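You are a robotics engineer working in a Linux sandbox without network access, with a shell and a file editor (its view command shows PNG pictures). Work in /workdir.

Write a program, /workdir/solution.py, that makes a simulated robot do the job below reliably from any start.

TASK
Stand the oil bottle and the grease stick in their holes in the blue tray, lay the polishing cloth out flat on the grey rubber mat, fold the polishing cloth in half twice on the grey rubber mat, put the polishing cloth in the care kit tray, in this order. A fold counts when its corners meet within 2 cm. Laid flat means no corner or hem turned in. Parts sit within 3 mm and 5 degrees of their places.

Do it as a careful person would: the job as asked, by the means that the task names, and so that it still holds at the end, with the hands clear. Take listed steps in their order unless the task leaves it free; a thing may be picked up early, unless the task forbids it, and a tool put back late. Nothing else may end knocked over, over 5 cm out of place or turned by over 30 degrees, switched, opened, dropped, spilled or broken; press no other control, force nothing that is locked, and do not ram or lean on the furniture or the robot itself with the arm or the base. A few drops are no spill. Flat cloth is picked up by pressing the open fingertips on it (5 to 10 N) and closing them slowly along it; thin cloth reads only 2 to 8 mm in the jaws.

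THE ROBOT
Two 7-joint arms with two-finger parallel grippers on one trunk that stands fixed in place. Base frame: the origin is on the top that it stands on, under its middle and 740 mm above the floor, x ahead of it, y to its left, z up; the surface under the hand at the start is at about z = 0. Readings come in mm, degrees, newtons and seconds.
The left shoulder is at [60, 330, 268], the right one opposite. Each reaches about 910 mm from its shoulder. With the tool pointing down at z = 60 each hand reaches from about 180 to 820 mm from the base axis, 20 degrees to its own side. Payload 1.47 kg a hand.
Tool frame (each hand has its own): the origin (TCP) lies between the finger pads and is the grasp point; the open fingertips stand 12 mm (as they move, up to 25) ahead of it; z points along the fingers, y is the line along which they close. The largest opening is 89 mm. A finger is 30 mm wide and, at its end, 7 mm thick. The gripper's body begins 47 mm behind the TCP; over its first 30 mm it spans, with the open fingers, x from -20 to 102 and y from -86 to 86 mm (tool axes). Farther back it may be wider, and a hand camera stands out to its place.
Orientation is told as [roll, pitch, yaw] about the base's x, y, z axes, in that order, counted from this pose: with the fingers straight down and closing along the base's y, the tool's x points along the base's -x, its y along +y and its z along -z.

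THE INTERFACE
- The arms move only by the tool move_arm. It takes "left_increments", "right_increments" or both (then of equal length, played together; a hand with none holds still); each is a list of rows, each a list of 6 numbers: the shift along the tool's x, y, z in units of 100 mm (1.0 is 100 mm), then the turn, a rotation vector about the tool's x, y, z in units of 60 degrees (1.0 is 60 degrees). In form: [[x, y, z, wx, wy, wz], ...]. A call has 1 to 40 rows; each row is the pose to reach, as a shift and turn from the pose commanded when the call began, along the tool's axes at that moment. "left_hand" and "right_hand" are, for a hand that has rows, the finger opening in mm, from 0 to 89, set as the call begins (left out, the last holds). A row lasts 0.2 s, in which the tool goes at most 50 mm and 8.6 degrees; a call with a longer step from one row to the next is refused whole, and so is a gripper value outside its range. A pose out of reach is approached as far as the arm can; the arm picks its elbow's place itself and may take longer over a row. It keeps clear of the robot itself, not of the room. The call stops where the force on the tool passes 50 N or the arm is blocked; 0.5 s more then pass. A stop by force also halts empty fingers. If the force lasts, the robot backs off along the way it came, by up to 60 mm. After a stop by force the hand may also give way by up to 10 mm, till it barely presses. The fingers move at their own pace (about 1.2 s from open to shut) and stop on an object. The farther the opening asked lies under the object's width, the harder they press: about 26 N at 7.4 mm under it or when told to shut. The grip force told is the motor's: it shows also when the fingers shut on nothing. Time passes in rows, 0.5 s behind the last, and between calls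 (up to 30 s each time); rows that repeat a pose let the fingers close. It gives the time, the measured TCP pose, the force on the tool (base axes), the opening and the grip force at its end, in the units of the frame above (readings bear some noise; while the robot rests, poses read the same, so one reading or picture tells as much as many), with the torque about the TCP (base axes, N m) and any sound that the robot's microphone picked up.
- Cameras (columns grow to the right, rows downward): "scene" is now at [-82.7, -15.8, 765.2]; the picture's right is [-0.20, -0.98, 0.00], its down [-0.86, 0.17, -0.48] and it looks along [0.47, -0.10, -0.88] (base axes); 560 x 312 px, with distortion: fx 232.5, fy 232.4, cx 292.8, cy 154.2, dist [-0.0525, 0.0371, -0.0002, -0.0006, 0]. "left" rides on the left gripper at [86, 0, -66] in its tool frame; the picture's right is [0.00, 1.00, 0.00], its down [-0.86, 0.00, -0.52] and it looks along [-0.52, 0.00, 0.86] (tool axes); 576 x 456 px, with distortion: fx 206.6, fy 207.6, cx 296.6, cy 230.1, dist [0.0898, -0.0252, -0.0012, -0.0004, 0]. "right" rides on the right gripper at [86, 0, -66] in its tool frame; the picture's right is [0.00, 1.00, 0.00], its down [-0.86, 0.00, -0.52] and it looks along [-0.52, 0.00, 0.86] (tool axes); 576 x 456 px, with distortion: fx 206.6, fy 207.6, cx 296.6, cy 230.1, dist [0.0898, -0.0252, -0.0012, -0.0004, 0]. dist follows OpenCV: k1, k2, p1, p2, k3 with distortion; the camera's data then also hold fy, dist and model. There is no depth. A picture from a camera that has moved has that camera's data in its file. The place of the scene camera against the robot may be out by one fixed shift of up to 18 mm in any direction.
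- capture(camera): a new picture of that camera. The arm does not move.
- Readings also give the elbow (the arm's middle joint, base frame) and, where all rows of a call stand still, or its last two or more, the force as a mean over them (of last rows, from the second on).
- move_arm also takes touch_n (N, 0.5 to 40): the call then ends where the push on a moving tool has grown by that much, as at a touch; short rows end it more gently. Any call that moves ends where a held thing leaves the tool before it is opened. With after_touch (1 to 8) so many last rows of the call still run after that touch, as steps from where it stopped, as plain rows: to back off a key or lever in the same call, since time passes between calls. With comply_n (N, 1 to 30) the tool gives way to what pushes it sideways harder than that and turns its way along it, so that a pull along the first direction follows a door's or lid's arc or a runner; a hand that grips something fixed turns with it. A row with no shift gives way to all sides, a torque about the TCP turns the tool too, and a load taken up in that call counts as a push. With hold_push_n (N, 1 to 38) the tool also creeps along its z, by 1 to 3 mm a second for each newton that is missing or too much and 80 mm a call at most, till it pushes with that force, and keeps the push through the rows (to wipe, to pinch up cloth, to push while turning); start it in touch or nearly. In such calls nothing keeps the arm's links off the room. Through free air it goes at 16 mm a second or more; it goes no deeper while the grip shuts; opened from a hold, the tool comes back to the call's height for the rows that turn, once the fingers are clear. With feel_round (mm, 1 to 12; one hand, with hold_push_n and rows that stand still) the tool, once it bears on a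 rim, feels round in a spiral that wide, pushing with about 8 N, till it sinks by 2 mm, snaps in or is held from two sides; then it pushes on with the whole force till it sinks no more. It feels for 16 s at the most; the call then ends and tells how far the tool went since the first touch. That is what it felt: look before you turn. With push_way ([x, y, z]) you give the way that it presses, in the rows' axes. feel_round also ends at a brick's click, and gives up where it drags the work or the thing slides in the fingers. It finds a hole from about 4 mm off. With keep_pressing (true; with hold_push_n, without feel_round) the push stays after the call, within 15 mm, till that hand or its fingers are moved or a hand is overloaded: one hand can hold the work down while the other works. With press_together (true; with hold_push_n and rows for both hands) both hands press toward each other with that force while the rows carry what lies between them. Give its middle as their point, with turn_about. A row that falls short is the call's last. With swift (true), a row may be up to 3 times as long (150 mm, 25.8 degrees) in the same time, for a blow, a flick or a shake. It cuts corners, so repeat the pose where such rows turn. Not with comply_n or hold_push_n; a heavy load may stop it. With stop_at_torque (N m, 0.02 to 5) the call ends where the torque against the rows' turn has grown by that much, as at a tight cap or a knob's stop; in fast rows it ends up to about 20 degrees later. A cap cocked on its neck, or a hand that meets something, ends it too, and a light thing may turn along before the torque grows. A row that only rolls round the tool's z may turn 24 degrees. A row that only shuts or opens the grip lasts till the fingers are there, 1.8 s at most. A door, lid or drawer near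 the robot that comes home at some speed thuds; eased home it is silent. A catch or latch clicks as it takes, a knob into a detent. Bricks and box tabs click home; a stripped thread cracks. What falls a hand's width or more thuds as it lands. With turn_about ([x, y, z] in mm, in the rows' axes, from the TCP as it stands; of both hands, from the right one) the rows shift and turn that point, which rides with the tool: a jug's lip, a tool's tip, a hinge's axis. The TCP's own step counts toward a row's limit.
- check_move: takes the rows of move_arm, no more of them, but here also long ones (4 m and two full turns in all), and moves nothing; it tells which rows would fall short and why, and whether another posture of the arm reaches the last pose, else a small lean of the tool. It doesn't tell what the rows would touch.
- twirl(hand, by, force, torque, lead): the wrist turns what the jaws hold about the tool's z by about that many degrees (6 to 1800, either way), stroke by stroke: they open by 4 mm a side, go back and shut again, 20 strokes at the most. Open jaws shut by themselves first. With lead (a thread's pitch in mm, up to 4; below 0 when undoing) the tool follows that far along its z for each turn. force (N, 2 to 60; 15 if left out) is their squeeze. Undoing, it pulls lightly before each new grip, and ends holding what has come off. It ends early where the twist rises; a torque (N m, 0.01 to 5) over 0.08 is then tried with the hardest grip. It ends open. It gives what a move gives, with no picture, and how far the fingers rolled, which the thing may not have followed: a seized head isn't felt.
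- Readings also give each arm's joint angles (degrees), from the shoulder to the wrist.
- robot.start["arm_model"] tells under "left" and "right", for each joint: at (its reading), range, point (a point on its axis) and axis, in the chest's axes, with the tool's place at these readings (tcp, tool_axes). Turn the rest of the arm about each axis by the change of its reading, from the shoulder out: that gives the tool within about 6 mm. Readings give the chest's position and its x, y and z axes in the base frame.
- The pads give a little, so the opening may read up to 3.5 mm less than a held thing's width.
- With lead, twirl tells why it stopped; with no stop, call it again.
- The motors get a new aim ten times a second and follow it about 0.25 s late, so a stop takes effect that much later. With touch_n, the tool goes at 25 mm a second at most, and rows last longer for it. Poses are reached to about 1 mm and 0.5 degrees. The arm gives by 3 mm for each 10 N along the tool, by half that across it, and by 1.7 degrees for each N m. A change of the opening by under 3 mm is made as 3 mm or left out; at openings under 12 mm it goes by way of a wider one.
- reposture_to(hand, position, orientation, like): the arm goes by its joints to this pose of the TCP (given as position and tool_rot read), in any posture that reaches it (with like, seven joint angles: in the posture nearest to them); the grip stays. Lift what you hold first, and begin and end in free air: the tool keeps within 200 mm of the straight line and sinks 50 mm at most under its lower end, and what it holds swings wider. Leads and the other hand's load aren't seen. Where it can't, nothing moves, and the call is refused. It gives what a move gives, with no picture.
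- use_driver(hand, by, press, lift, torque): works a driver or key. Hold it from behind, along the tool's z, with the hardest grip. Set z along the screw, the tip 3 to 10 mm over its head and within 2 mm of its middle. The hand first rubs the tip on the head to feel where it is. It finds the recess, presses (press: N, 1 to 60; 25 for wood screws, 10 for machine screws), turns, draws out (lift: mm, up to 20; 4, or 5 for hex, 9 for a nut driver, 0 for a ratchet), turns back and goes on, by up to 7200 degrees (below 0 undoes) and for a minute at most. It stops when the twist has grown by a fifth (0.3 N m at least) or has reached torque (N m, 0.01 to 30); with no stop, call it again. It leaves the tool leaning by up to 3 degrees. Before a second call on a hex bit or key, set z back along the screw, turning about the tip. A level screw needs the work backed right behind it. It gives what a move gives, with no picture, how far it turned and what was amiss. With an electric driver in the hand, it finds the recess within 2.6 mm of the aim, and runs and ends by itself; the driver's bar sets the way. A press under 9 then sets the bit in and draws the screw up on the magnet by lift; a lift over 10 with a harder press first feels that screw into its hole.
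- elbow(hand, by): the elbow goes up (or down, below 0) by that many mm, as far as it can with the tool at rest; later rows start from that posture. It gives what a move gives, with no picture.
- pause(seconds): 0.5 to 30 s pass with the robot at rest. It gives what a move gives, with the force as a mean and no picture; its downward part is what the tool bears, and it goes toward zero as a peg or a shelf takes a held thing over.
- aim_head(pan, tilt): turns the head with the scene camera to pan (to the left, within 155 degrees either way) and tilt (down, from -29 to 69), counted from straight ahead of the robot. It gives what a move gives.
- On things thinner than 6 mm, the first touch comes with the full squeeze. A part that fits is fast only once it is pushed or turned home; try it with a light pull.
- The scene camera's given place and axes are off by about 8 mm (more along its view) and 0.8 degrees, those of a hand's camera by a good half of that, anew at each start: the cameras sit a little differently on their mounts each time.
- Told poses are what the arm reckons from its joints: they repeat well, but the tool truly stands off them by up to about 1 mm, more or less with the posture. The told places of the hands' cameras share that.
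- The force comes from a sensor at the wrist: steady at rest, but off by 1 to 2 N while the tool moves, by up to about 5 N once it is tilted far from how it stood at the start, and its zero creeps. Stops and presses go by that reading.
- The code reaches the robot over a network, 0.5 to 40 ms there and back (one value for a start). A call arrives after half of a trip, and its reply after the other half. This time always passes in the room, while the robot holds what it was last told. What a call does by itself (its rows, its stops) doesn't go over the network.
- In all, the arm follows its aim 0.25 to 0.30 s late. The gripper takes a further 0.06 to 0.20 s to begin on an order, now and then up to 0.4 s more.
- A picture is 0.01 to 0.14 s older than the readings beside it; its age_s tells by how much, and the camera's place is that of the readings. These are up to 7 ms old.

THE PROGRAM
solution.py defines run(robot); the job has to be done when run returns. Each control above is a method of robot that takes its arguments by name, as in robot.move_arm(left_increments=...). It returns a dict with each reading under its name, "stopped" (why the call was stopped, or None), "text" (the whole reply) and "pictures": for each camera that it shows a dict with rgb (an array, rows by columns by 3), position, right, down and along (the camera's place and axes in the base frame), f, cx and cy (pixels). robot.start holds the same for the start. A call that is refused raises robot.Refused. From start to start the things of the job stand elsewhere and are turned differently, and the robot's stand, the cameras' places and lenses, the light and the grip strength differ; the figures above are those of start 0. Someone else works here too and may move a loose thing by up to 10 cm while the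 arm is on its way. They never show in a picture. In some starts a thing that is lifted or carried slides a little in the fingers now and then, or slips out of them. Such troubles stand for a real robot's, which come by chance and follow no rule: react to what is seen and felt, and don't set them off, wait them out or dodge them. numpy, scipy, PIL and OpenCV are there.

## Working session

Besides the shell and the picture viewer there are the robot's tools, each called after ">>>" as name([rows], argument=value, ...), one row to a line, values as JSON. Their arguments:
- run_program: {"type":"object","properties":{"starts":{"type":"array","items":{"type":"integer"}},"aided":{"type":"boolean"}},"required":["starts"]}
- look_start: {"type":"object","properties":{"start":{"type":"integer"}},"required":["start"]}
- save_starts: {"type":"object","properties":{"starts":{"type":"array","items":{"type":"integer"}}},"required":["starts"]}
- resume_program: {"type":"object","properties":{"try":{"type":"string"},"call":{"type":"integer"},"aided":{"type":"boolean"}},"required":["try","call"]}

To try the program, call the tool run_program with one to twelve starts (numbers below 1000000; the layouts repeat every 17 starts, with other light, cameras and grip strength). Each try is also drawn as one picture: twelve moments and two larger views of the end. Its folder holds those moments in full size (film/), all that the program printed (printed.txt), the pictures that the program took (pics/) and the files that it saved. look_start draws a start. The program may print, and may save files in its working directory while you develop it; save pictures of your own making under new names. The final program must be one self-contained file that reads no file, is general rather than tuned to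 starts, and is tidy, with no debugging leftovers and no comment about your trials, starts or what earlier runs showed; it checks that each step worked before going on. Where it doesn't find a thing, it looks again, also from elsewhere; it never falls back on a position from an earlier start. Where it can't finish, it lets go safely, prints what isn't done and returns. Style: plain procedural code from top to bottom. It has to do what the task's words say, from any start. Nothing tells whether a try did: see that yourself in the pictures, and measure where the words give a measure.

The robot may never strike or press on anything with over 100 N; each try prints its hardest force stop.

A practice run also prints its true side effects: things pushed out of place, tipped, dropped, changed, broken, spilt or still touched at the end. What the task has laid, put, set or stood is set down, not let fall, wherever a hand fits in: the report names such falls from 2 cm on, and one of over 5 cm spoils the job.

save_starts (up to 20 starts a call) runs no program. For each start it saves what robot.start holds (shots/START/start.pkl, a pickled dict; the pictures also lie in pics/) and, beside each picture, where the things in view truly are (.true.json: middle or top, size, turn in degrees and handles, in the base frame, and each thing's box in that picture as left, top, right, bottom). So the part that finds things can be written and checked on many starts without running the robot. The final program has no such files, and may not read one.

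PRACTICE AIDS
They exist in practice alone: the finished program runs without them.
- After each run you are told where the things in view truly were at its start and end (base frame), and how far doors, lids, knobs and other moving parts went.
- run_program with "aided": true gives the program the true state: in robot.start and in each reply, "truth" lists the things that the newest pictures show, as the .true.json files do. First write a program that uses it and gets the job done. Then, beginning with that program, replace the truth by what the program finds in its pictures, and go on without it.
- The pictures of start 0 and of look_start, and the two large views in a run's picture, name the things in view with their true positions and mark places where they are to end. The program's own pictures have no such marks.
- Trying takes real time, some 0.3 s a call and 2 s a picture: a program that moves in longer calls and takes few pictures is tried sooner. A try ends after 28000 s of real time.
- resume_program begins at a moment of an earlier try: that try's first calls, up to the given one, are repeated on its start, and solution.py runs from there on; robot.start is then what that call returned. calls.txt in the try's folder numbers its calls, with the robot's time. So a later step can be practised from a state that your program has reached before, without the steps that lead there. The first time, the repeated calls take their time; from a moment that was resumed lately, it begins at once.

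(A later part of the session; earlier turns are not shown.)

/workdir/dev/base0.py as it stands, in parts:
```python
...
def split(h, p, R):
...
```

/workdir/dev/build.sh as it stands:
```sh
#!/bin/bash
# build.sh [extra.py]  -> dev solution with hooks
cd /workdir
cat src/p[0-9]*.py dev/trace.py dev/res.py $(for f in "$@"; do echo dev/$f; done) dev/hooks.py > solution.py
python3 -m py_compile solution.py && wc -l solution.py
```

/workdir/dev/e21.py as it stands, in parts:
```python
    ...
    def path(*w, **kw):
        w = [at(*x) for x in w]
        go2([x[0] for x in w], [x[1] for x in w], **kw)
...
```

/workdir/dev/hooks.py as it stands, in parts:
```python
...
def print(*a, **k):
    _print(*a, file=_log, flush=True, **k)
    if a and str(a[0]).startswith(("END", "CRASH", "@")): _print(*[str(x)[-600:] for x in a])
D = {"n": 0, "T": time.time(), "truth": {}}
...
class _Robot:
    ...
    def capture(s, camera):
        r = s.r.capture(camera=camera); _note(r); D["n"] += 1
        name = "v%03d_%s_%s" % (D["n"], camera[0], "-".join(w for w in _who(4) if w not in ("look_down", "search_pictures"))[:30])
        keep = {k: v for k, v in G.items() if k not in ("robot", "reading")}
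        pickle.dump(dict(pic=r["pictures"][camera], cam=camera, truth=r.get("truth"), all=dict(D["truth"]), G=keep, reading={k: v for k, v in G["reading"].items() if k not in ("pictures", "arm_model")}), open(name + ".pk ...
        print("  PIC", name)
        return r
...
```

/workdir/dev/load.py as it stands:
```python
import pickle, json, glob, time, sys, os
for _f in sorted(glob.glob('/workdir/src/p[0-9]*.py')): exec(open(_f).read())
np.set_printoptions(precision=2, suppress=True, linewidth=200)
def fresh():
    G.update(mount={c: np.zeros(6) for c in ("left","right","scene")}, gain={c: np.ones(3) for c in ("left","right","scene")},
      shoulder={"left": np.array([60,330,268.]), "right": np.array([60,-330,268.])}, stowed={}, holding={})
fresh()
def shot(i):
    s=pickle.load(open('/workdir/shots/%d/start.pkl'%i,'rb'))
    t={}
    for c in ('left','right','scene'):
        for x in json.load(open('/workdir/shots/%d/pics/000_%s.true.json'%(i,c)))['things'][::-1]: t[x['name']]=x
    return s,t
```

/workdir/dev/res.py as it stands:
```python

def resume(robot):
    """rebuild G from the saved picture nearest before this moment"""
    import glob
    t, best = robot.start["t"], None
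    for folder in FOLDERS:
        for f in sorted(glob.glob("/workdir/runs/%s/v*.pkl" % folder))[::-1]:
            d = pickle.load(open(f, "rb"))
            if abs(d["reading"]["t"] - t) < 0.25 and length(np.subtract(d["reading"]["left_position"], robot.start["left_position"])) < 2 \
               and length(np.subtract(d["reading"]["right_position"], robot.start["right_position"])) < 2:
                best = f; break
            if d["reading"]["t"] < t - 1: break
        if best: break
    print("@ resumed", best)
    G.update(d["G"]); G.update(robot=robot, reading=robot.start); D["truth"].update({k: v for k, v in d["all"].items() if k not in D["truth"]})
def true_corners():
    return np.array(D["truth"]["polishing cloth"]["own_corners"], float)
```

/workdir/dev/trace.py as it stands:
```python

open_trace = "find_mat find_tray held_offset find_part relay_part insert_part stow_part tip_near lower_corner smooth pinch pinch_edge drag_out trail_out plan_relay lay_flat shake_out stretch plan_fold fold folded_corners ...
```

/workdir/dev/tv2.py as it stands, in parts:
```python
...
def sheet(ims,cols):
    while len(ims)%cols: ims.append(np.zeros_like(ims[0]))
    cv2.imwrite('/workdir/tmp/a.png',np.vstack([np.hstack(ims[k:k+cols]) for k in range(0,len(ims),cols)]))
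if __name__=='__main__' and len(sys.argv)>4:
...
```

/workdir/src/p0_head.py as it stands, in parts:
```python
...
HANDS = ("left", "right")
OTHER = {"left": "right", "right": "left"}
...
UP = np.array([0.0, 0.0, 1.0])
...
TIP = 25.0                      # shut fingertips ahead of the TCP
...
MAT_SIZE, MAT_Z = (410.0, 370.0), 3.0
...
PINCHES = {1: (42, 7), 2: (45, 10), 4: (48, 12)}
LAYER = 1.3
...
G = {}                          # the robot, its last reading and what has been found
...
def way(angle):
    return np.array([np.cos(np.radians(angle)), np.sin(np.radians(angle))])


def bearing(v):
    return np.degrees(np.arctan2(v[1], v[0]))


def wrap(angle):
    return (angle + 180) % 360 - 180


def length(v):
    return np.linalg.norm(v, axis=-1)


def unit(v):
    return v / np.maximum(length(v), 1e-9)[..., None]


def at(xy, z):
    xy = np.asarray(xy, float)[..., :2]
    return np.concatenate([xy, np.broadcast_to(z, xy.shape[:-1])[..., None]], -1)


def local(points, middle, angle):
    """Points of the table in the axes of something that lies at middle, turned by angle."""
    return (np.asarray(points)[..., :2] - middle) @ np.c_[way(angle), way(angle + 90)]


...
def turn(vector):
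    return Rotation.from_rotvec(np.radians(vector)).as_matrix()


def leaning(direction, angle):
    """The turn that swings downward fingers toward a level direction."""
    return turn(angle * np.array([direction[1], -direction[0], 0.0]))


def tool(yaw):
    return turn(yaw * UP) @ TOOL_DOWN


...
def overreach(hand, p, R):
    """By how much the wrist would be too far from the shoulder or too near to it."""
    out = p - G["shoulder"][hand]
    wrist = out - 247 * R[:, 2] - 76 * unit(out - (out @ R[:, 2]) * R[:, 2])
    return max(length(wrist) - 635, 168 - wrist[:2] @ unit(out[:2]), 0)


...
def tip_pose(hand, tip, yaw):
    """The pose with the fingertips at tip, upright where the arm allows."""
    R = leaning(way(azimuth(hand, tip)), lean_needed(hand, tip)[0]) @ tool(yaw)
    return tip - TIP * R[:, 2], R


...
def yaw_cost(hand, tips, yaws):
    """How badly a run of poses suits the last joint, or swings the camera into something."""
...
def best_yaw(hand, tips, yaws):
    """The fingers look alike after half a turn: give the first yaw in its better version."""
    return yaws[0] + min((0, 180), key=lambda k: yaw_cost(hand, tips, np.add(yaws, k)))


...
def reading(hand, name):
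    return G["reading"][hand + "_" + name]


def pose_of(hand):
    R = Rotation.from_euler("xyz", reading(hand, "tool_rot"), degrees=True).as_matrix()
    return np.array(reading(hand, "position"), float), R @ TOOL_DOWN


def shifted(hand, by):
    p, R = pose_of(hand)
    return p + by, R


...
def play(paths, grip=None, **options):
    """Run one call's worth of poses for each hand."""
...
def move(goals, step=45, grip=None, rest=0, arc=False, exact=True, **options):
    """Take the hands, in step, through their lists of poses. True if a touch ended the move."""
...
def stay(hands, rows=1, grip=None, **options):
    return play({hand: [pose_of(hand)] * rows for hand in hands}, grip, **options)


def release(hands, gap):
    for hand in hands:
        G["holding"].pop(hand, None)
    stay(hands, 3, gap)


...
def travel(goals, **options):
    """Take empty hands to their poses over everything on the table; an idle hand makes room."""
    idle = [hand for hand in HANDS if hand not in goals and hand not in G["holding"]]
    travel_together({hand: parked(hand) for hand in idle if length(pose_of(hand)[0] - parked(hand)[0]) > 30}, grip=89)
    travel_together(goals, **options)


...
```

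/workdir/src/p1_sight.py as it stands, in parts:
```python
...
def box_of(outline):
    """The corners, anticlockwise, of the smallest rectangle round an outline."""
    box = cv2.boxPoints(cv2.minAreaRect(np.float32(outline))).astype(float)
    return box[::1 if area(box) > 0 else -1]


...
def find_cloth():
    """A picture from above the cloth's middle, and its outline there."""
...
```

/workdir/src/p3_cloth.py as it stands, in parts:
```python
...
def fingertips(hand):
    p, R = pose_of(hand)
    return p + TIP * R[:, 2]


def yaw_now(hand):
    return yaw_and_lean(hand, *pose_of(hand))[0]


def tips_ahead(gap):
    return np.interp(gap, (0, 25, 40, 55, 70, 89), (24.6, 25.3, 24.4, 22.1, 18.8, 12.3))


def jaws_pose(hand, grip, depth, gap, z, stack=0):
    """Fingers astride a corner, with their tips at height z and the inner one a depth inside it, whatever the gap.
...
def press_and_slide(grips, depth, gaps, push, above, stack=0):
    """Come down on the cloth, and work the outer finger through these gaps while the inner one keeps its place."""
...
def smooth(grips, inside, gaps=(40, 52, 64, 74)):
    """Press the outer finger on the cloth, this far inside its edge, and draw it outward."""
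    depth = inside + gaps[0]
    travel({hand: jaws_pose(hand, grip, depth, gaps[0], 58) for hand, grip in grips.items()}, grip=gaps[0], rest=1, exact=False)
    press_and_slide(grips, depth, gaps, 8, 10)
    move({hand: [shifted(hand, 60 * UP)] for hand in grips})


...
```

```bash
cd /workdir; cat > dev/zlib.py <<'EOF'
def nose_pose(hand, grip, d, gap, z, pitch0=0):
    corner, inward, yaw = grip
    spot = corner + d * inward
    pitched = (tool(yaw) @ turn((0, pitch, 0)) for pitch in sorted(range(-32, 33, 4), key=abs))
    R = min(pitched, key=lambda R: overreach(hand, at(spot, MAT_Z + TIP), R))
    R = leaning(inward, pitch0) @ R
    return at(spot, z) - tips_ahead(gap) * R[:, 2], R
def nose(grips, d, gaps, push=6):
    travel({h: nose_pose(h, g, d, gaps[0], 70) for h, g in grips.items()}, grip=gaps[0], rest=1, exact=False)
    move({h: [nose_pose(h, g, d, gaps[0], z) for z in (24, 9)] for h, g in grips.items()}, step=25)
    stay(grips, 5, hold_push_n=push)
    for before, gap in itertools.pairwise(gaps):
        z = {h: fingertips(h)[2] + TIP - tips_ahead(before) for h in grips}
        play({h: [nose_pose(h, g, d, o, z[h]) for o in ((before + gap) / 2, gap)] for h, g in grips.items()}, gap, hold_push_n=push)
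def index_of(corner):
    return int(np.argmin(length(true_corners()[:, :2] - corner)))
def state(grips, idx):
    c = true_corners()
    return " ".join("%s(%3.0f %3.0f z%2.0f)" % (h[0], *local(c[idx[h], :2], g[0], bearing(g[1])), c[idx[h], 2]) for h, g in grips.items()) + " top %d" % D["truth"]["polishing cloth"]["top_z"]
def gaps_now(grips): return [reading(h, "finger_gap") for h in grips]
def true_grip(hand, near, turned=0):
    c = true_corners()[:, :2]; k = int(np.argmin(length(c - near)))
    inward = unit(unit(c[(k + 1) % 4] - c[k]) + unit(c[k - 1] - c[k]))
    return (c[k], inward, best_yaw(hand, [at(c[k], 0)], [bearing(inward) + turned]))
EOF
cat > dev/z3.py <<'EOF'
FOLDERS = ["051_start4"]
def run(robot):
    resume(robot)
    N, R, L, F = np.array([(265, 12), (496, -232), (506, 247), (732, 4)], float)
    for spots, d, gaps in (((N, R), 18, (68, 48, 30, 14, 0)), ((L, F), 10, (54, 36, 20, 0)), ((N, R), 26, (36, 22, 0)), ((L, F), 18, (68, 48, 30, 14, 0)), ((N, R), 10, (54, 36, 20, 0))):
        grips = {h: true_grip(h, s) for h, s in zip(HANDS, spots)}
        idx = {h: index_of(g[0]) for h, g in grips.items()}
        body = unit(sum(g[1] for g in grips.values()))
        nose(grips, d, gaps)
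        line = "@ d%d g%d gaps %s pinched %s" % (d, gaps[0], gaps_now(grips), state(grips, idx))
        for h in HANDS: capture(h)
        p0 = {h: pose_of(h) for h in HANDS}
        off = lambda s, z: {h: (p0[h][0] + at(s * body, z), p0[h][1]) for h in HANDS}
        go = lambda *sz, **k: move({h: [off(*x)[h] for x in sz] for h in HANDS}, exact=False, **k)
        go((8, 30), (50, 130), (90, 220), step=40, rest=1)
        line += " | up %s %s" % (gaps_now(grips), state(grips, idx))
        for h in HANDS: capture(h)
        go((15, 50), (0, 14), step=30, rest=1)
        release(HANDS, 60)
        go((0, 70))
        print(line, "| freed", state(grips, idx))
        for h in HANDS: capture(h)
EOF
dev/build.sh zlib.py z3.py
```

```text
1624 solution.py
```

>>> resume_program(try="051_start4", call=139, aided=true)

```text
start 4: the program ran to its end; ended at 370 s after 90 calls; force stops 0; side effects: none; picture: runs/052_start4/film.png
truly, at the start (base frame, mm): rail oil bottle middle [424.0, -268.0, 47.0], turned 171.0 degrees; grease stick middle [254.0, -351.0, 32.0], turned 160.0 degrees; polishing cloth middle [185.0, -189.0, 21.0], its own corners [[85.0, -235.0, 1.0], [143.0, -126.0, 1.0], [287.0, -209.0, 1.0], [263.0, -322.0, 1.0]], 32% lying open; grey rubber mat top [491.0, 4.0, 3.0], turned 45.0 degrees; care kit tray top [767.0, 223.0, 4.0], turned 45.0 degrees
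truly, at the end (base frame, mm): rail oil bottle middle [616.0, 278.0, 53.0], turned -119.0 degrees; polishing cloth middle [496.0, -61.0, 16.0], its own corners [[422.0, 117.0, 5.0], [659.0, -39.0, 10.0], [499.0, -207.0, 4.0], [400.0, -42.0, 36.0]], 43% lying open; grey rubber mat top [491.0, 4.0, 3.0], turned 45.0 degrees
@ resumed /workdir/runs/051_start4/v032_l_look_at_cloth-find_cloth-flatt.pkl
@ d18 g68 gaps [2.5, 2.9] pinched l(  8  -1 z22) r( 17   1 z 4) top 28 | up [2.5, 2.9] l( 72  64 z239) r( 81 -61 z220) top 239 | freed l(  5   3 z25) r( 19   5 z 4) top 32
@ d10 g54 gaps [2.9, 2.5] pinched l(  1  -0 z 7) r( 11  -1 z 4) top 25 | up [2.9, 2.5] l( 65 -65 z225) r( 73  64 z220) top 236 | freed l( 53 -52 z24) r( 15  -6 z 4) top 33
@ d26 g36 gaps [0.4, 2.5] pinched l( -1  -1 z 7) r(  0   0 z15) top 34 | up [0.0, 2.5] l(146 -113 z 7) r( 62 -64 z235) top 235 | freed l(146 -113 z 9) r( -2   4 z13) top 71
@ d18 g68 gaps [3.2, 10.8] pinched l( 14  -2 z31) r( 24  -4 z16) top 67 | up [3.2, 7.6] l( 62 -78 z247) r( 74  75 z233) top 247 | freed l( -3  12 z 5) r( 16  -5 z22) top 41
@ d10 g54 gaps [2.9, 2.9] pinched l( -2  -1 z 9) r( -0   2 z14) top 44 | up [1.5, 2.5] l( 70  53 z225) r( 74 -49 z228) top 234 | freed l(-12  45 z36) r( -3   7 z 4) top 51
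END C [[422,117,5],[659,-39,10],[499,-207,4],[400,-42,36]] top 51 open 0.43 r [616 278  53] t0 g [712 374  38] t0 real 901
```

```bash
cd /workdir; cat > dev/crop.py <<'EOF'
# crop.py cols scale files -> tmp/a.png : crops around the fingertips of hand pictures
import sys,pickle,cv2,numpy as np,os
cols=int(sys.argv[1]); sc=float(sys.argv[2]); ims=[]
for f in sys.argv[3:]:
    im=pickle.load(open(f,'rb'))['pic']['rgb'][110:350,160:430,::-1]; im=cv2.resize(im,None,fx=sc,fy=sc,interpolation=cv2.INTER_CUBIC)
    lab=f.split('/')[-2].replace('_start',':')+' '+os.path.basename(f)[1:6]; cv2.putText(im,lab,(3,12),0,0.45,(0,0,0),3);cv2.putText(im,lab,(3,12),0,0.45,(255,255,255),1); ims.append(im)
while len(ims)%cols: ims.append(np.zeros_like(ims[0]))
cv2.imwrite('/workdir/tmp/a.png',np.vstack([np.hstack(ims[k:k+cols]) for k in range(0,len(ims),cols)]))
EOF
python3 dev/crop.py 6 0.9 $(ls runs/052_start4/v*.pkl | head -18); grep -v travel runs/052_start4/log.txt | sed -n 2,40p | cut -c1-250
```

```text
  271.9 move_arm<nose | l [282.8  11.6  27.2] [  0   0 179] F[0 0 0] g67.6/0 | r [ 496.5 -214.    28. ] [  0   0 -91] F[0 0 0] g68.0/0  C [[506,247,4],[732,4,10],[496,-232,4],[265,12,8]] top 10 open 1.00
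  274.0 move_arm<nose | l [283.   10.8  23. ] [  0   0 179] F[-1  1  6] g68.8/2 | r [ 498.  -213.6   21.8] [  0   0 -91] F[0 1 4] g68.8/1  C [[506,247,4],[732,4,10],[497,-231,4],[265,12,8]] top 10 open 1.00
  275.5 move_arm<nose | l [284.   14.1  27.1] [  0   0 179] F[-1  6 10] g49.6/5 | r [ 498.2 -213.9   26.2] [  0   0 -91] F[3 0 6] g48.5/2  C [[504,246,4],[732,4,10],[493,-226,4],[267,13,9]] top 15 open 0.98
  277.0 move_arm<nose | l [283.3  10.6  29.4] [  0   0 179] F[0 4 8] g29.3/4 | r [ 495.5 -214.    27.9] [  0   0 -91] F[ 2 -1  8] g30.8/3  C [[493,241,4],[732,4,10],[496,-222,8],[282,12,26]] top 26 open 0.94
  278.5 move_arm<nose | l [282.9  10.2  29.7] [  0   0 179] F[0 1 5] g13.1/2 | r [ 496.  -214.    28.2] [  0   0 -91] F[2 0 7] g14.1/2  C [[487,238,4],[728,4,10],[490,-217,4],[281,7,28]] top 28 open 0.93
  279.4 move_arm<nose | l [283.2  10.6  29.2] [  0   0 179] F[ 0 -1  5] g2.5/12 | r [ 495.7 -214.1   27.8] [  0   0 -91] F[1 0 7] g2.9/3  C [[484,236,4],[724,1,10],[495,-215,4],[273,11,22]] top 28 open 0.90
  PIC v001_l_
  PIC v002_r_
  281.7 move_arm | l [347.6  74.6 246. ] [  0   0 179] F[ 1 -1 -1] g2.5/12 | r [ 558.7 -150.9  243.8] [  0   0 -91] F[0 0 0] g2.9/3  C [[456,210,4],[695,-22,9],[558,-152,220],[338,75,239]] top 239 open 0.53
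  PIC v003_l_
  PIC v004_r_
  284.3 move_arm | l [281.9  10.3  43.2] [  0   0 179] F[ 1 -1  0] g2.5/11 | r [ 495.5 -214.4   41.5] [  0   0 -91] F[0 0 0] g2.9/3  C [[456,210,4],[695,-22,10],[495,-215,17],[272,11,36]] top 36 open 0.81
  286.3 move_arm<release | l [281.6  10.7  42.8] [  0   0 179] F[0 0 0] g60.0/0 | r [ 496.  -214.6   41.7] [  0   0 -91] F[0 0 0] g59.7/0  C [[456,210,4],[695,-22,10],[491,-213,4],[270,15,25]] top 32 open 0.80
  287.4 move_arm | l [283.5  10.9  99.8] [  0   0 179] F[ 0  0 -1] g60.0/0 | r [ 496.3 -214.4   98.1] [  0   0 -91] F[0 0 0] g59.7/0  C [[456,210,4],[695,-22,10],[491,-213,4],[270,15,25]] top 32 open 0.80
@ d18 g68 gaps [2.5, 2.9] pinched l(  8  -1 z22) r( 17   1 z 4) top 28 | up [2.5, 2.9] l( 72  64 z239) r( 81 -61 z220) top 239 | freed l(  5   3 z25) r( 19   5 z 4) top 32
  PIC v005_l_
  PIC v006_r_
  294.1 move_arm<nose | l [455.8 199.3  31.6] [ 0  0 91] F[0 0 0] g54.0/0 | r [686.1 -22.   31.1] [  0   0 180] F[0 0 0] g53.6/0  C [[456,210,4],[695,-22,10],[491,-213,4],[270,15,25]] top 32 open 0.80
  296.2 move_arm<nose | l [457.6 199.2  24.6] [ 0  0 91] F[-1  1  6] g54.7/0 | r [686.3 -22.3  25.3] [  0   0 180] F[ 0 -1  6] g54.0/1  C [[455,209,4],[694,-21,10],[491,-213,4],[270,15,25]] top 32 open 0.80
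  297.7 move_arm<nose | l [454.6 199.3  27.4] [ 0  0 91] F[-4  0 10] g36.5/3 | r [685.7 -23.   27.2] [  0   0 179] F[ 1 -2  7] g36.9/2  C [[450,205,4],[691,-22,15],[491,-213,4],[270,15,20]] top 30 open 0.79
  299.2 move_arm<nose | l [456.6 200.2  28.2] [ 0  0 91] F[-2 -1  7] g19.2/2 | r [685.3 -21.1  28.3] [  0   0 180] F[ 0 -2  7] g19.2/3  C [[450,204,4],[686,-17,4],[491,-213,4],[272,22,11]] top 24 open 0.77
  300.2 move_arm<nose | l [456.4 201.1  27.8] [ 0  0 91] F[ 1 -1  4] g2.9/6 | r [684.3 -21.8  27.9] [  0   0 180] F[ 2 -1  6] g2.5/7  C [[456,209,7],[684,-21,4],[491,-213,4],[276,25,11]] top 25 open 0.73
  PIC v007_l_
  PIC v008_r_
  302.4 move_arm | l [392.5 136.5 245.6] [ 0  0 91] F[ 1  0 -1] g2.9/6 | r [621.6 -85.6 243.8] [  0   0 180] F[0 0 0] g2.5/8  C [[392,144,225],[621,-85,220],[503,-205,4],[279,33,10]] top 236 open 0.47
  PIC v009_l_
  PIC v010_r_
  305.1 move_arm | l [456.7 201.2  42.3] [ 0  0 91] F[1 0 0] g2.9/5 | r [683.9 -22.2  41. ] [  0   0 180] F[0 0 0] g2.5/7  C [[457,209,21],[683,-22,17],[506,-204,4],[279,33,10]] top 33 open 0.75
  307.2 move_arm<release | l [456.4 201.2  42.3] [ 0  0 91] F[0 0 0] g59.7/0 | r [684.1 -22.2  41. ] [  0   0 180] F[0 0 0] g59.7/0  C [[405,156,24],[680,-16,4],[506,-204,4],[279,33,10]] top 33 open 0.74
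  308.3 move_arm | l [456.8 201.   97.2] [ 0  0 91] F[0 0 0] g59.7/0 | r [684.3 -21.4  99. ] [  0   0 180] F[0 0 0] g59.7/0  C [[405,156,24],[680,-16,4],[506,-204,4],[279,33,10]] top 33 open 0.74
@ d10 g54 gaps [2.9, 2.5] pinched l(  1  -0 z 7) r( 11  -1 z 4) top 25 | up [2.9, 2.5] l( 65 -65 z225) r( 73  64 z220) top 236 | freed l( 53 -52 z24) r( 15  -6 z 4) top 33
  PIC v011_l_
  PIC v012_r_
  315.0 move_arm<nose | l [304.4  32.3  33.8] [  0   0 179] F[0 0 0] g35.5/0 | r [ 506.2 -178.7   33.4] [  0   0 -89] F[0 0 0] g35.5/0  C [[405,156,24],[680,-16,4],[507,-205,4],[279,33,10]] top 33 open 0.74
  316.6 move_arm<nose | l [304.7  32.   29.1] [  0   0 179] F[-2  2  6] g35.9/1 | r [ 506.6 -178.3   29.1] [  0   0 -89] F[-2 -1  7] g35.9/1  C [[405,156,24],[680,-16,4],[507,-206,5],[279,33,7]] top 33 open 0.74
  317.5 move_arm<nose | l [305.6  31.2  29.9] [  0   0 179] F[-1  0  6] g22.8/3 | r [ 506.8 -178.    29.8] [  0   0 -90] F[ 0 -1  6] g22.8/2  C [[404,155,25],[680,-16,4],[506,-205,8],[279,32,7]] top 33 open 0.73
  319.0 move_arm<nose | l [306.1  33.5  29.2] [  0   0 179] F[0 1 6] g0.4/2 | r [ 505.8 -177.5   29.2] [  0   0 -90] F[ 0 -1  6] g2.5/28  C [[403,154,24],[678,-20,4],[506,-204,15],[278,32,7]] top 34 open 0.70
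  PIC v013_l_
  PIC v014_r_
Traceback (most recent call last):
  File "/workdir/dev/crop.py", line 5, in <module>
    im=pickle.load(open(f,'rb'))['pic']['rgb'][110:350,160:430,::-1]; im=cv2.resize(im,None,fx=sc,fy=sc,interpolation=cv2.INTER_CUBIC)
       ~~~~~~~~~~~^^^^^^^^^^^^^^
    from . import _bounded_integers, _common, _pickle
ImportError: Failed to import 'zlib.decompress' - cannot initialise module strings. String compression was configured with the C macro 'CYTHON_COMPRESS_STRINGS=1'.
```

View /workdir/tmp/a.png

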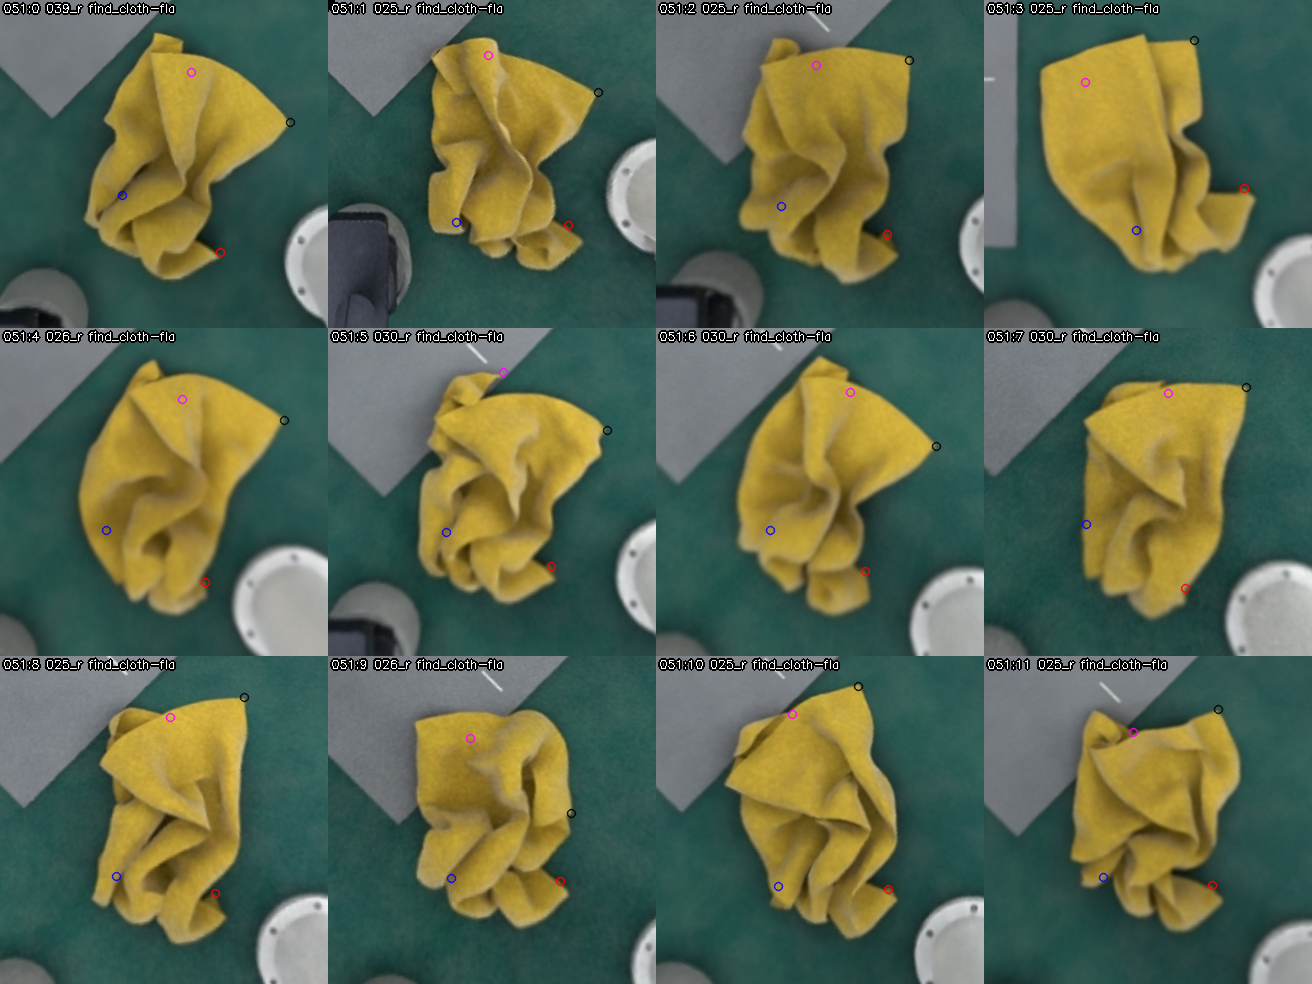

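```bash
cd /workdir; mv dev/zlib.py dev/klib.py; rm -rf dev/__pycache__; python3 dev/crop.py 6 0.9 $(ls runs/052_start4/v*.pkl | head -12)
```

```text
(no output)
```

View /workdir/tmp/a.png

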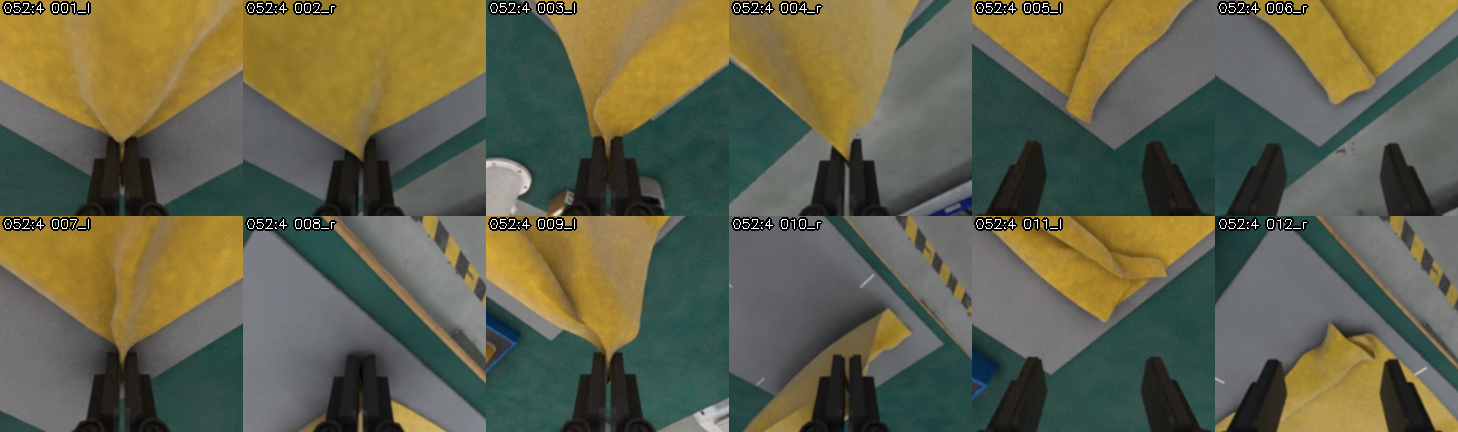

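```bash
cd /workdir
cat >> dev/klib.py <<'EOF'
def all_state(o, ang):
    c = true_corners()
    return " ".join("(%3.0f %3.0f z%2.0f)" % (*local(p[:2], o, ang), p[2]) for p in c if length(p[:2] - o) < 90)
def report(tag, targets):
    print("@  ", tag, " | ".join(h[0] + " " + all_state(t[0], bearing(t[1])) for h, t in targets.items()), "top", D["truth"]["polishing cloth"]["top_z"])
def flip(layers, targets, lean=0, end_z=5):
    """targets: hand -> (corner, inward)"""
    depth = PINCHES[layers][0] - 1.5
    paths, grips = {}, {}
    top = MAT_Z + 2 * layers * LAYER
    for hand, (corner, inward) in targets.items():
        start, yaw = fingertips(hand)[:2], yaw_now(hand)
        end = corner + depth * inward
        turned = wrap(bearing(-inward) - yaw - G["inward"][hand])
        poses = []
        for t, z in ((0.04, 28), (0.25, 100), (0.5, 122), (0.75, 90), (0.93, 36), (1, top + end_z + 3 - MAT_Z)):
            poses.append(tip_pose(hand, at(start + t * (end - start), MAT_Z + z), yaw + t * turned))
        grips[hand] = (corner, inward, yaw + turned)
        paths[hand] = poses + [jaws_pose(hand, grips[hand], depth + 1.5, 3, top + end_z)]
    move(paths, step=30, rest=1, exact=False)
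    return grips, top
def unroll(grips, layers, top, end_z=5, sweep=50):
    depth = PINCHES[layers][0]
    G["holding"].clear()
    play({h: [jaws_pose(h, g, depth, gap, top + end_z) for gap in (10, 22, 34, 45, 45)] for h, g in grips.items()}, 45)
    report("opened", grips)
    for h in grips: capture(h)
    move({h: [jaws_pose(h, g, depth - sweep, 45, top + end_z)] for h, g in grips.items()}, step=12, exact=False)
    report("swept", grips)
    move({h: [shifted(h, 45 * UP)] for h in grips})
    report("lifted", grips)
    for h in grips: capture(h)
def pinch_true(grips, layers):
    depth, push = PINCHES[layers]
    gap = depth + 12
    travel({hand: jaws_pose(hand, grip, depth, gap, 90) for hand, grip in grips.items()}, grip=gap, rest=1, exact=False)
    press_and_slide(grips, depth, (gap, 38, 25, 14, 0), push, 6 + layers * LAYER, layers * LAYER)
    for hand, (_, inward, yaw) in grips.items():
        G["holding"][hand], G["inward"][hand] = 1.0, bearing(inward) - yaw
    print("@ pinched", gaps_now(grips)); report("pinch", grips)
def flip_grips(corners, targets, slant):
    """corners/targets: hand -> xy"""
    grips, goals = {}, {}
    for hand in HANDS:
        body = unit(targets[hand] - corners[hand]); outward = unit(corners[hand] - corners[OTHER[hand]])
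        inward, back = way(slant) @ [body, -outward], way(slant) @ [-body, -outward]
        yaw = bearing(inward) + 90; turned = wrap(bearing(-back) - bearing(inward))
        tips = [at(corners[hand], 0), at(targets[hand], 0)]
        width = length(corners[hand] - corners[OTHER[hand]])
        yaw = min((yaw, yaw + 180), key=lambda y: yaw_cost(hand, tips, [y, y + turned]) + (way(y + turned / 2) @ outward > 0) * (20 + 5 * max(250 - width, 0)))
        grips[hand], goals[hand] = (corners[hand], inward, yaw), (targets[hand], back)
    return grips, goals
def near_true(p):
    c = true_corners()[:, :2]; return c[np.argmin(length(c - p))]
def pairs():
    c = true_corners(); return "pairs " + " ".join("%.0f" % v for v in sorted(length(c[i] - c[j]) for i in range(4) for j in range(i))[:6])
EOF
cat > dev/z4.py <<'EOF'
FOLDERS = ["051_start4"]
def run(robot):
    resume(robot)
    N, R, L, F = [near_true(p) for p in np.array([(265, 12), (496, -232), (506, 247), (732, 4)], float)]
    grips, goals = flip_grips({"left": L, "right": F}, {"left": N, "right": R}, 45)
    pinch_true(grips, 1)
    grips, top = flip(1, goals); report("flipped", grips)
    unroll(grips, 1, top)
    smooth(grips, 24); report("smoothed", grips)
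    for h in grips: capture(h)
    print("@ FOLD1", pairs())
    picture, outline = find_cloth()
    box = box_of(outline); mid = lambda p: box[np.argmin(length(box - p))]
    grips, goals = flip_grips({"left": mid((R + F) / 2), "right": R}, {"left": mid((N + L) / 2), "right": N}, 25)
    pinch_true(grips, 2)
    grips, top = flip(2, goals); report("flipped", grips)
    unroll(grips, 2, top)
    smooth(grips, 24); report("smoothed", grips)
    for h in grips: capture(h)
    print("@ FOLD2", pairs())
    find_cloth()
EOF
dev/build.sh klib.py z4.py
```

```text
1679 solution.py
```

>>> resume_program(try="051_start4", call=139, aided=true)

```text
start 4: the program ran to its end; ended at 332 s after 42 calls; force stops 0; side effects: ck cloth is still touched; picture: runs/053_start4/film.png
truly, at the start (base frame, mm): rail oil bottle middle [424.0, -268.0, 47.0], turned 171.0 degrees; grease stick middle [254.0, -351.0, 32.0], turned 160.0 degrees; polishing cloth middle [185.0, -189.0, 21.0], its own corners [[85.0, -235.0, 1.0], [143.0, -126.0, 1.0], [287.0, -209.0, 1.0], [263.0, -322.0, 1.0]], 32% lying open; grey rubber mat top [491.0, 4.0, 3.0], turned 45.0 degrees; care kit tray top [767.0, 223.0, 4.0], turned 45.0 degrees
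truly, at the end (base frame, mm): rail oil bottle middle [616.0, 278.0, 53.0], turned -119.0 degrees; grease stick middle [712.0, 374.0, 38.0], turned -105.0 degrees; polishing cloth middle [357.0, -16.0, 17.0], its own corners [[249.0, 47.0, 10.0], [322.0, -81.0, 20.0], [300.0, 0.0, 15.0], [267.0, 14.0, 5.0]], 21% lying open; grey rubber mat top [491.0, 4.0, 3.0], turned 45.0 degrees; care kit tray top [767.0, 223.0, 4.0], turned 45.0 degrees; parts box middle [-51.0, 180.0, 23.0], turned 43.0 degrees; care kit tray middle [746.0, 244.0, 15.0], turned 45.0 degrees
@ resumed /workdir/runs/051_start4/v032_l_look_at_cloth-find_cloth-flatt.pkl
@ pinched [2.1, 3.2]
@   pinch l ( 41  -2 z 4) | r ( 40  -3 z 9) top 19.0
@   flipped l ( 38  -2 z11) (  2   1 z 7) | r ( 45   4 z 7) (  0   0 z 4) top 25.0
@   opened l (  4  30 z25) (  1   1 z 4) | r ( 54  16 z20) (  0   0 z 4) top 37.0
@   swept l (-16  27 z16) (  1   1 z 4) | r ( 53  35 z23) (  0   0 z 4) top 38.0
@   lifted l ( -4  40 z17) (  1   1 z 4) | r ( 56  34 z23) (  0   0 z 4) top 37.0
@   smoothed l (-20  34 z14) (  1   1 z 4) | r ( 58  66 z 4) (  0   0 z 4) top 36.0
@ FOLD1 pairs 40 88 249 287 336 374
@ pinched [0.0, 8.4]
@   pinch l  | r ( 71  51 z 4) ( 41   1 z 4) top 36.0
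CRASH ecent call last):
  File "solution.py", line 1675, in run
    try: _run(_Robot(robot))
         ~~~~^^^^^^^^^^^^^^^
  File "solution.py", line 1605, in run
    grips, top = flip(2, goals); report("flipped", grips)
                 ~~~~^^^^^^^^^^
  File "solution.py", line 1553, in flip
    move(paths, step=30, rest=1, exact=False)
    ~~~~^^^^^^^^^^^^^^^^^^^^^^^^^^^^^^^^^^^^^
  File "solution.py", line 272, in move
    check_hold()
    ~~~~~~~~~~^^
  File "solution.py", line 281, in check_hold
    raise RuntimeError("the %s hand lost its hold" % hand)
RuntimeError: the left hand lost its hold

END C [[249,47,10],[322,-81,20],[300,0,15],[267,14,5]] top 48 open 0.21 r [616 278  53] t0 g [712 374  38] t0 real 209
```

```bash
cd /workdir; python3 dev/crop.py 4 1.3 $(ls runs/053_start4/v*.pkl | head -6); cp tmp/a.png tmp/b.png; python3 dev/tv2.py 1 260 1.0 runs/053_start4/v007*.pkl; python3 - <<'EOF'
import cv2,numpy as np
a=cv2.imread('/workdir/tmp/a.png'); b=cv2.imread('/workdir/tmp/b.png')
h=b.shape[0]//2; w=b.shape[1]//2
b[h:,w:]=0; a=cv2.resize(a,(h,h)); b[h:,w:w+h]=a; cv2.imwrite('/workdir/tmp/a.png',b)
EOF
sed -n 2,22p runs/053_start4/log.txt | grep move_arm | cut -c1-230
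```

```text
  270.8 move_arm<travel | l [506.8 231.8 112.2] [  0   0 178] F[ 0  0 -1] g54.0/0 | r [717.6  -0.2 112.8] [  0 -12  89] F[0 0 0] g54.0/0  
  272.4 move_arm<pinch_true | l [505.7 232.7  32.6] [  1   0 179] F[0 0 0] g54.0/0 | r [718.1  -1.1  32.9] [  1 -16  89] F[0 0 0] g54.0/0  C [[506,247,4],[732,4,10],[496,-232,4],[265,12,8]] top 10 open 1.00
  273.9 move_arm<pinch_true | l [506.  231.7  25.7] [  1   0 179] F[-4  0  9] g54.7/2 | r [718.3  -1.   29. ] [  1 -16  89] F[ 0 -2  6] g54.3/2  C [[506,247,4],[732,4,10],[496,-232,4],[265,12,8]] top 10 open 1.00
  274.9 move_arm<pinch_true | l [506.1 226.5  28.1] [  2   0 179] F[-1  3  6] g38.4/2 | r [710.6  -1.6  31.4] [  2 -16  89] F[ 0 -1  6] g38.0/1  C [[506,244,4],[727,4,10],[496,-232,4],[265,12,8]] top 10 open 1.00
  276.4 move_arm<pinch_true | l [506.1 218.9  28.9] [  2   0 179] F[-1  4  8] g23.6/1 | r [704.6  -3.8  32.7] [  2 -20  88] F[ 0 -2  8] g23.2/2  C [[505,229,4],[710,5,13],[496,-232,4],[265,12,8]] top 15 open 0.99
  277.4 move_arm<pinch_true | l [505.8 214.1  29. ] [  4   0 179] F[1 4 6] g14.1/1 | r [699.5  -3.6  32.4] [  4 -20  88] F[ 0 -2  8] g13.1/0  C [[504,218,4],[701,7,11],[496,-232,4],[265,12,8]] top 18 open 0.99
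  278.9 move_arm<pinch_true | l [505.2 207.2  28.7] [  4   0 179] F[0 4 8] g2.1/28 | r [693.2  -3.1  31.9] [  4 -20  87] F[1 0 6] g3.2/3  C [[503,206,4],[692,8,9],[496,-232,4],[265,12,8]] top 19 open 0.98
  283.5 move_arm<flip | l [302.6   7.8  35.6] [ 0  1 88] F[ 4 -4  1] g1.5/27 | r [ 493.7 -190.4   33.2] [  0   0 180] F[-4  2  7] g2.1/28  C [[303,9,11],[493,-187,7],[496,-232,4],[267,13,7]] top 25 open 0.41
  285.1 move_arm<unroll | l [283.4  13.4  32.1] [ 0  0 89] F[0 0 0] g45.2/0 | r [ 497.8 -213.9   31.6] [  1   0 179] F[0 0 0] g45.2/0  C [[270,42,25],[481,-178,20],[496,-232,4],[266,13,4]] top 37 open 0.39
  286.7 move_arm<unroll | l [234.4  13.5  33.8] [ 1  0 88] F[ 0 -1  0] g45.2/0 | r [ 495.2 -262.9   33.4] [  1   0 179] F[0 0 0] g44.8/0  C [[250,39,16],[462,-178,23],[496,-232,4],[266,13,4]] top 38 open 0.38
  287.7 move_arm<unroll | l [235.   12.9  78.6] [ 1  0 88] F[ 1 -1  0] g45.2/0 | r [ 495.1 -263.1   79. ] [  1   0 179] F[0 0 0] g44.8/0  C [[262,52,17],[463,-175,23],[496,-232,4],[266,13,4]] top 37 open 0.39
```

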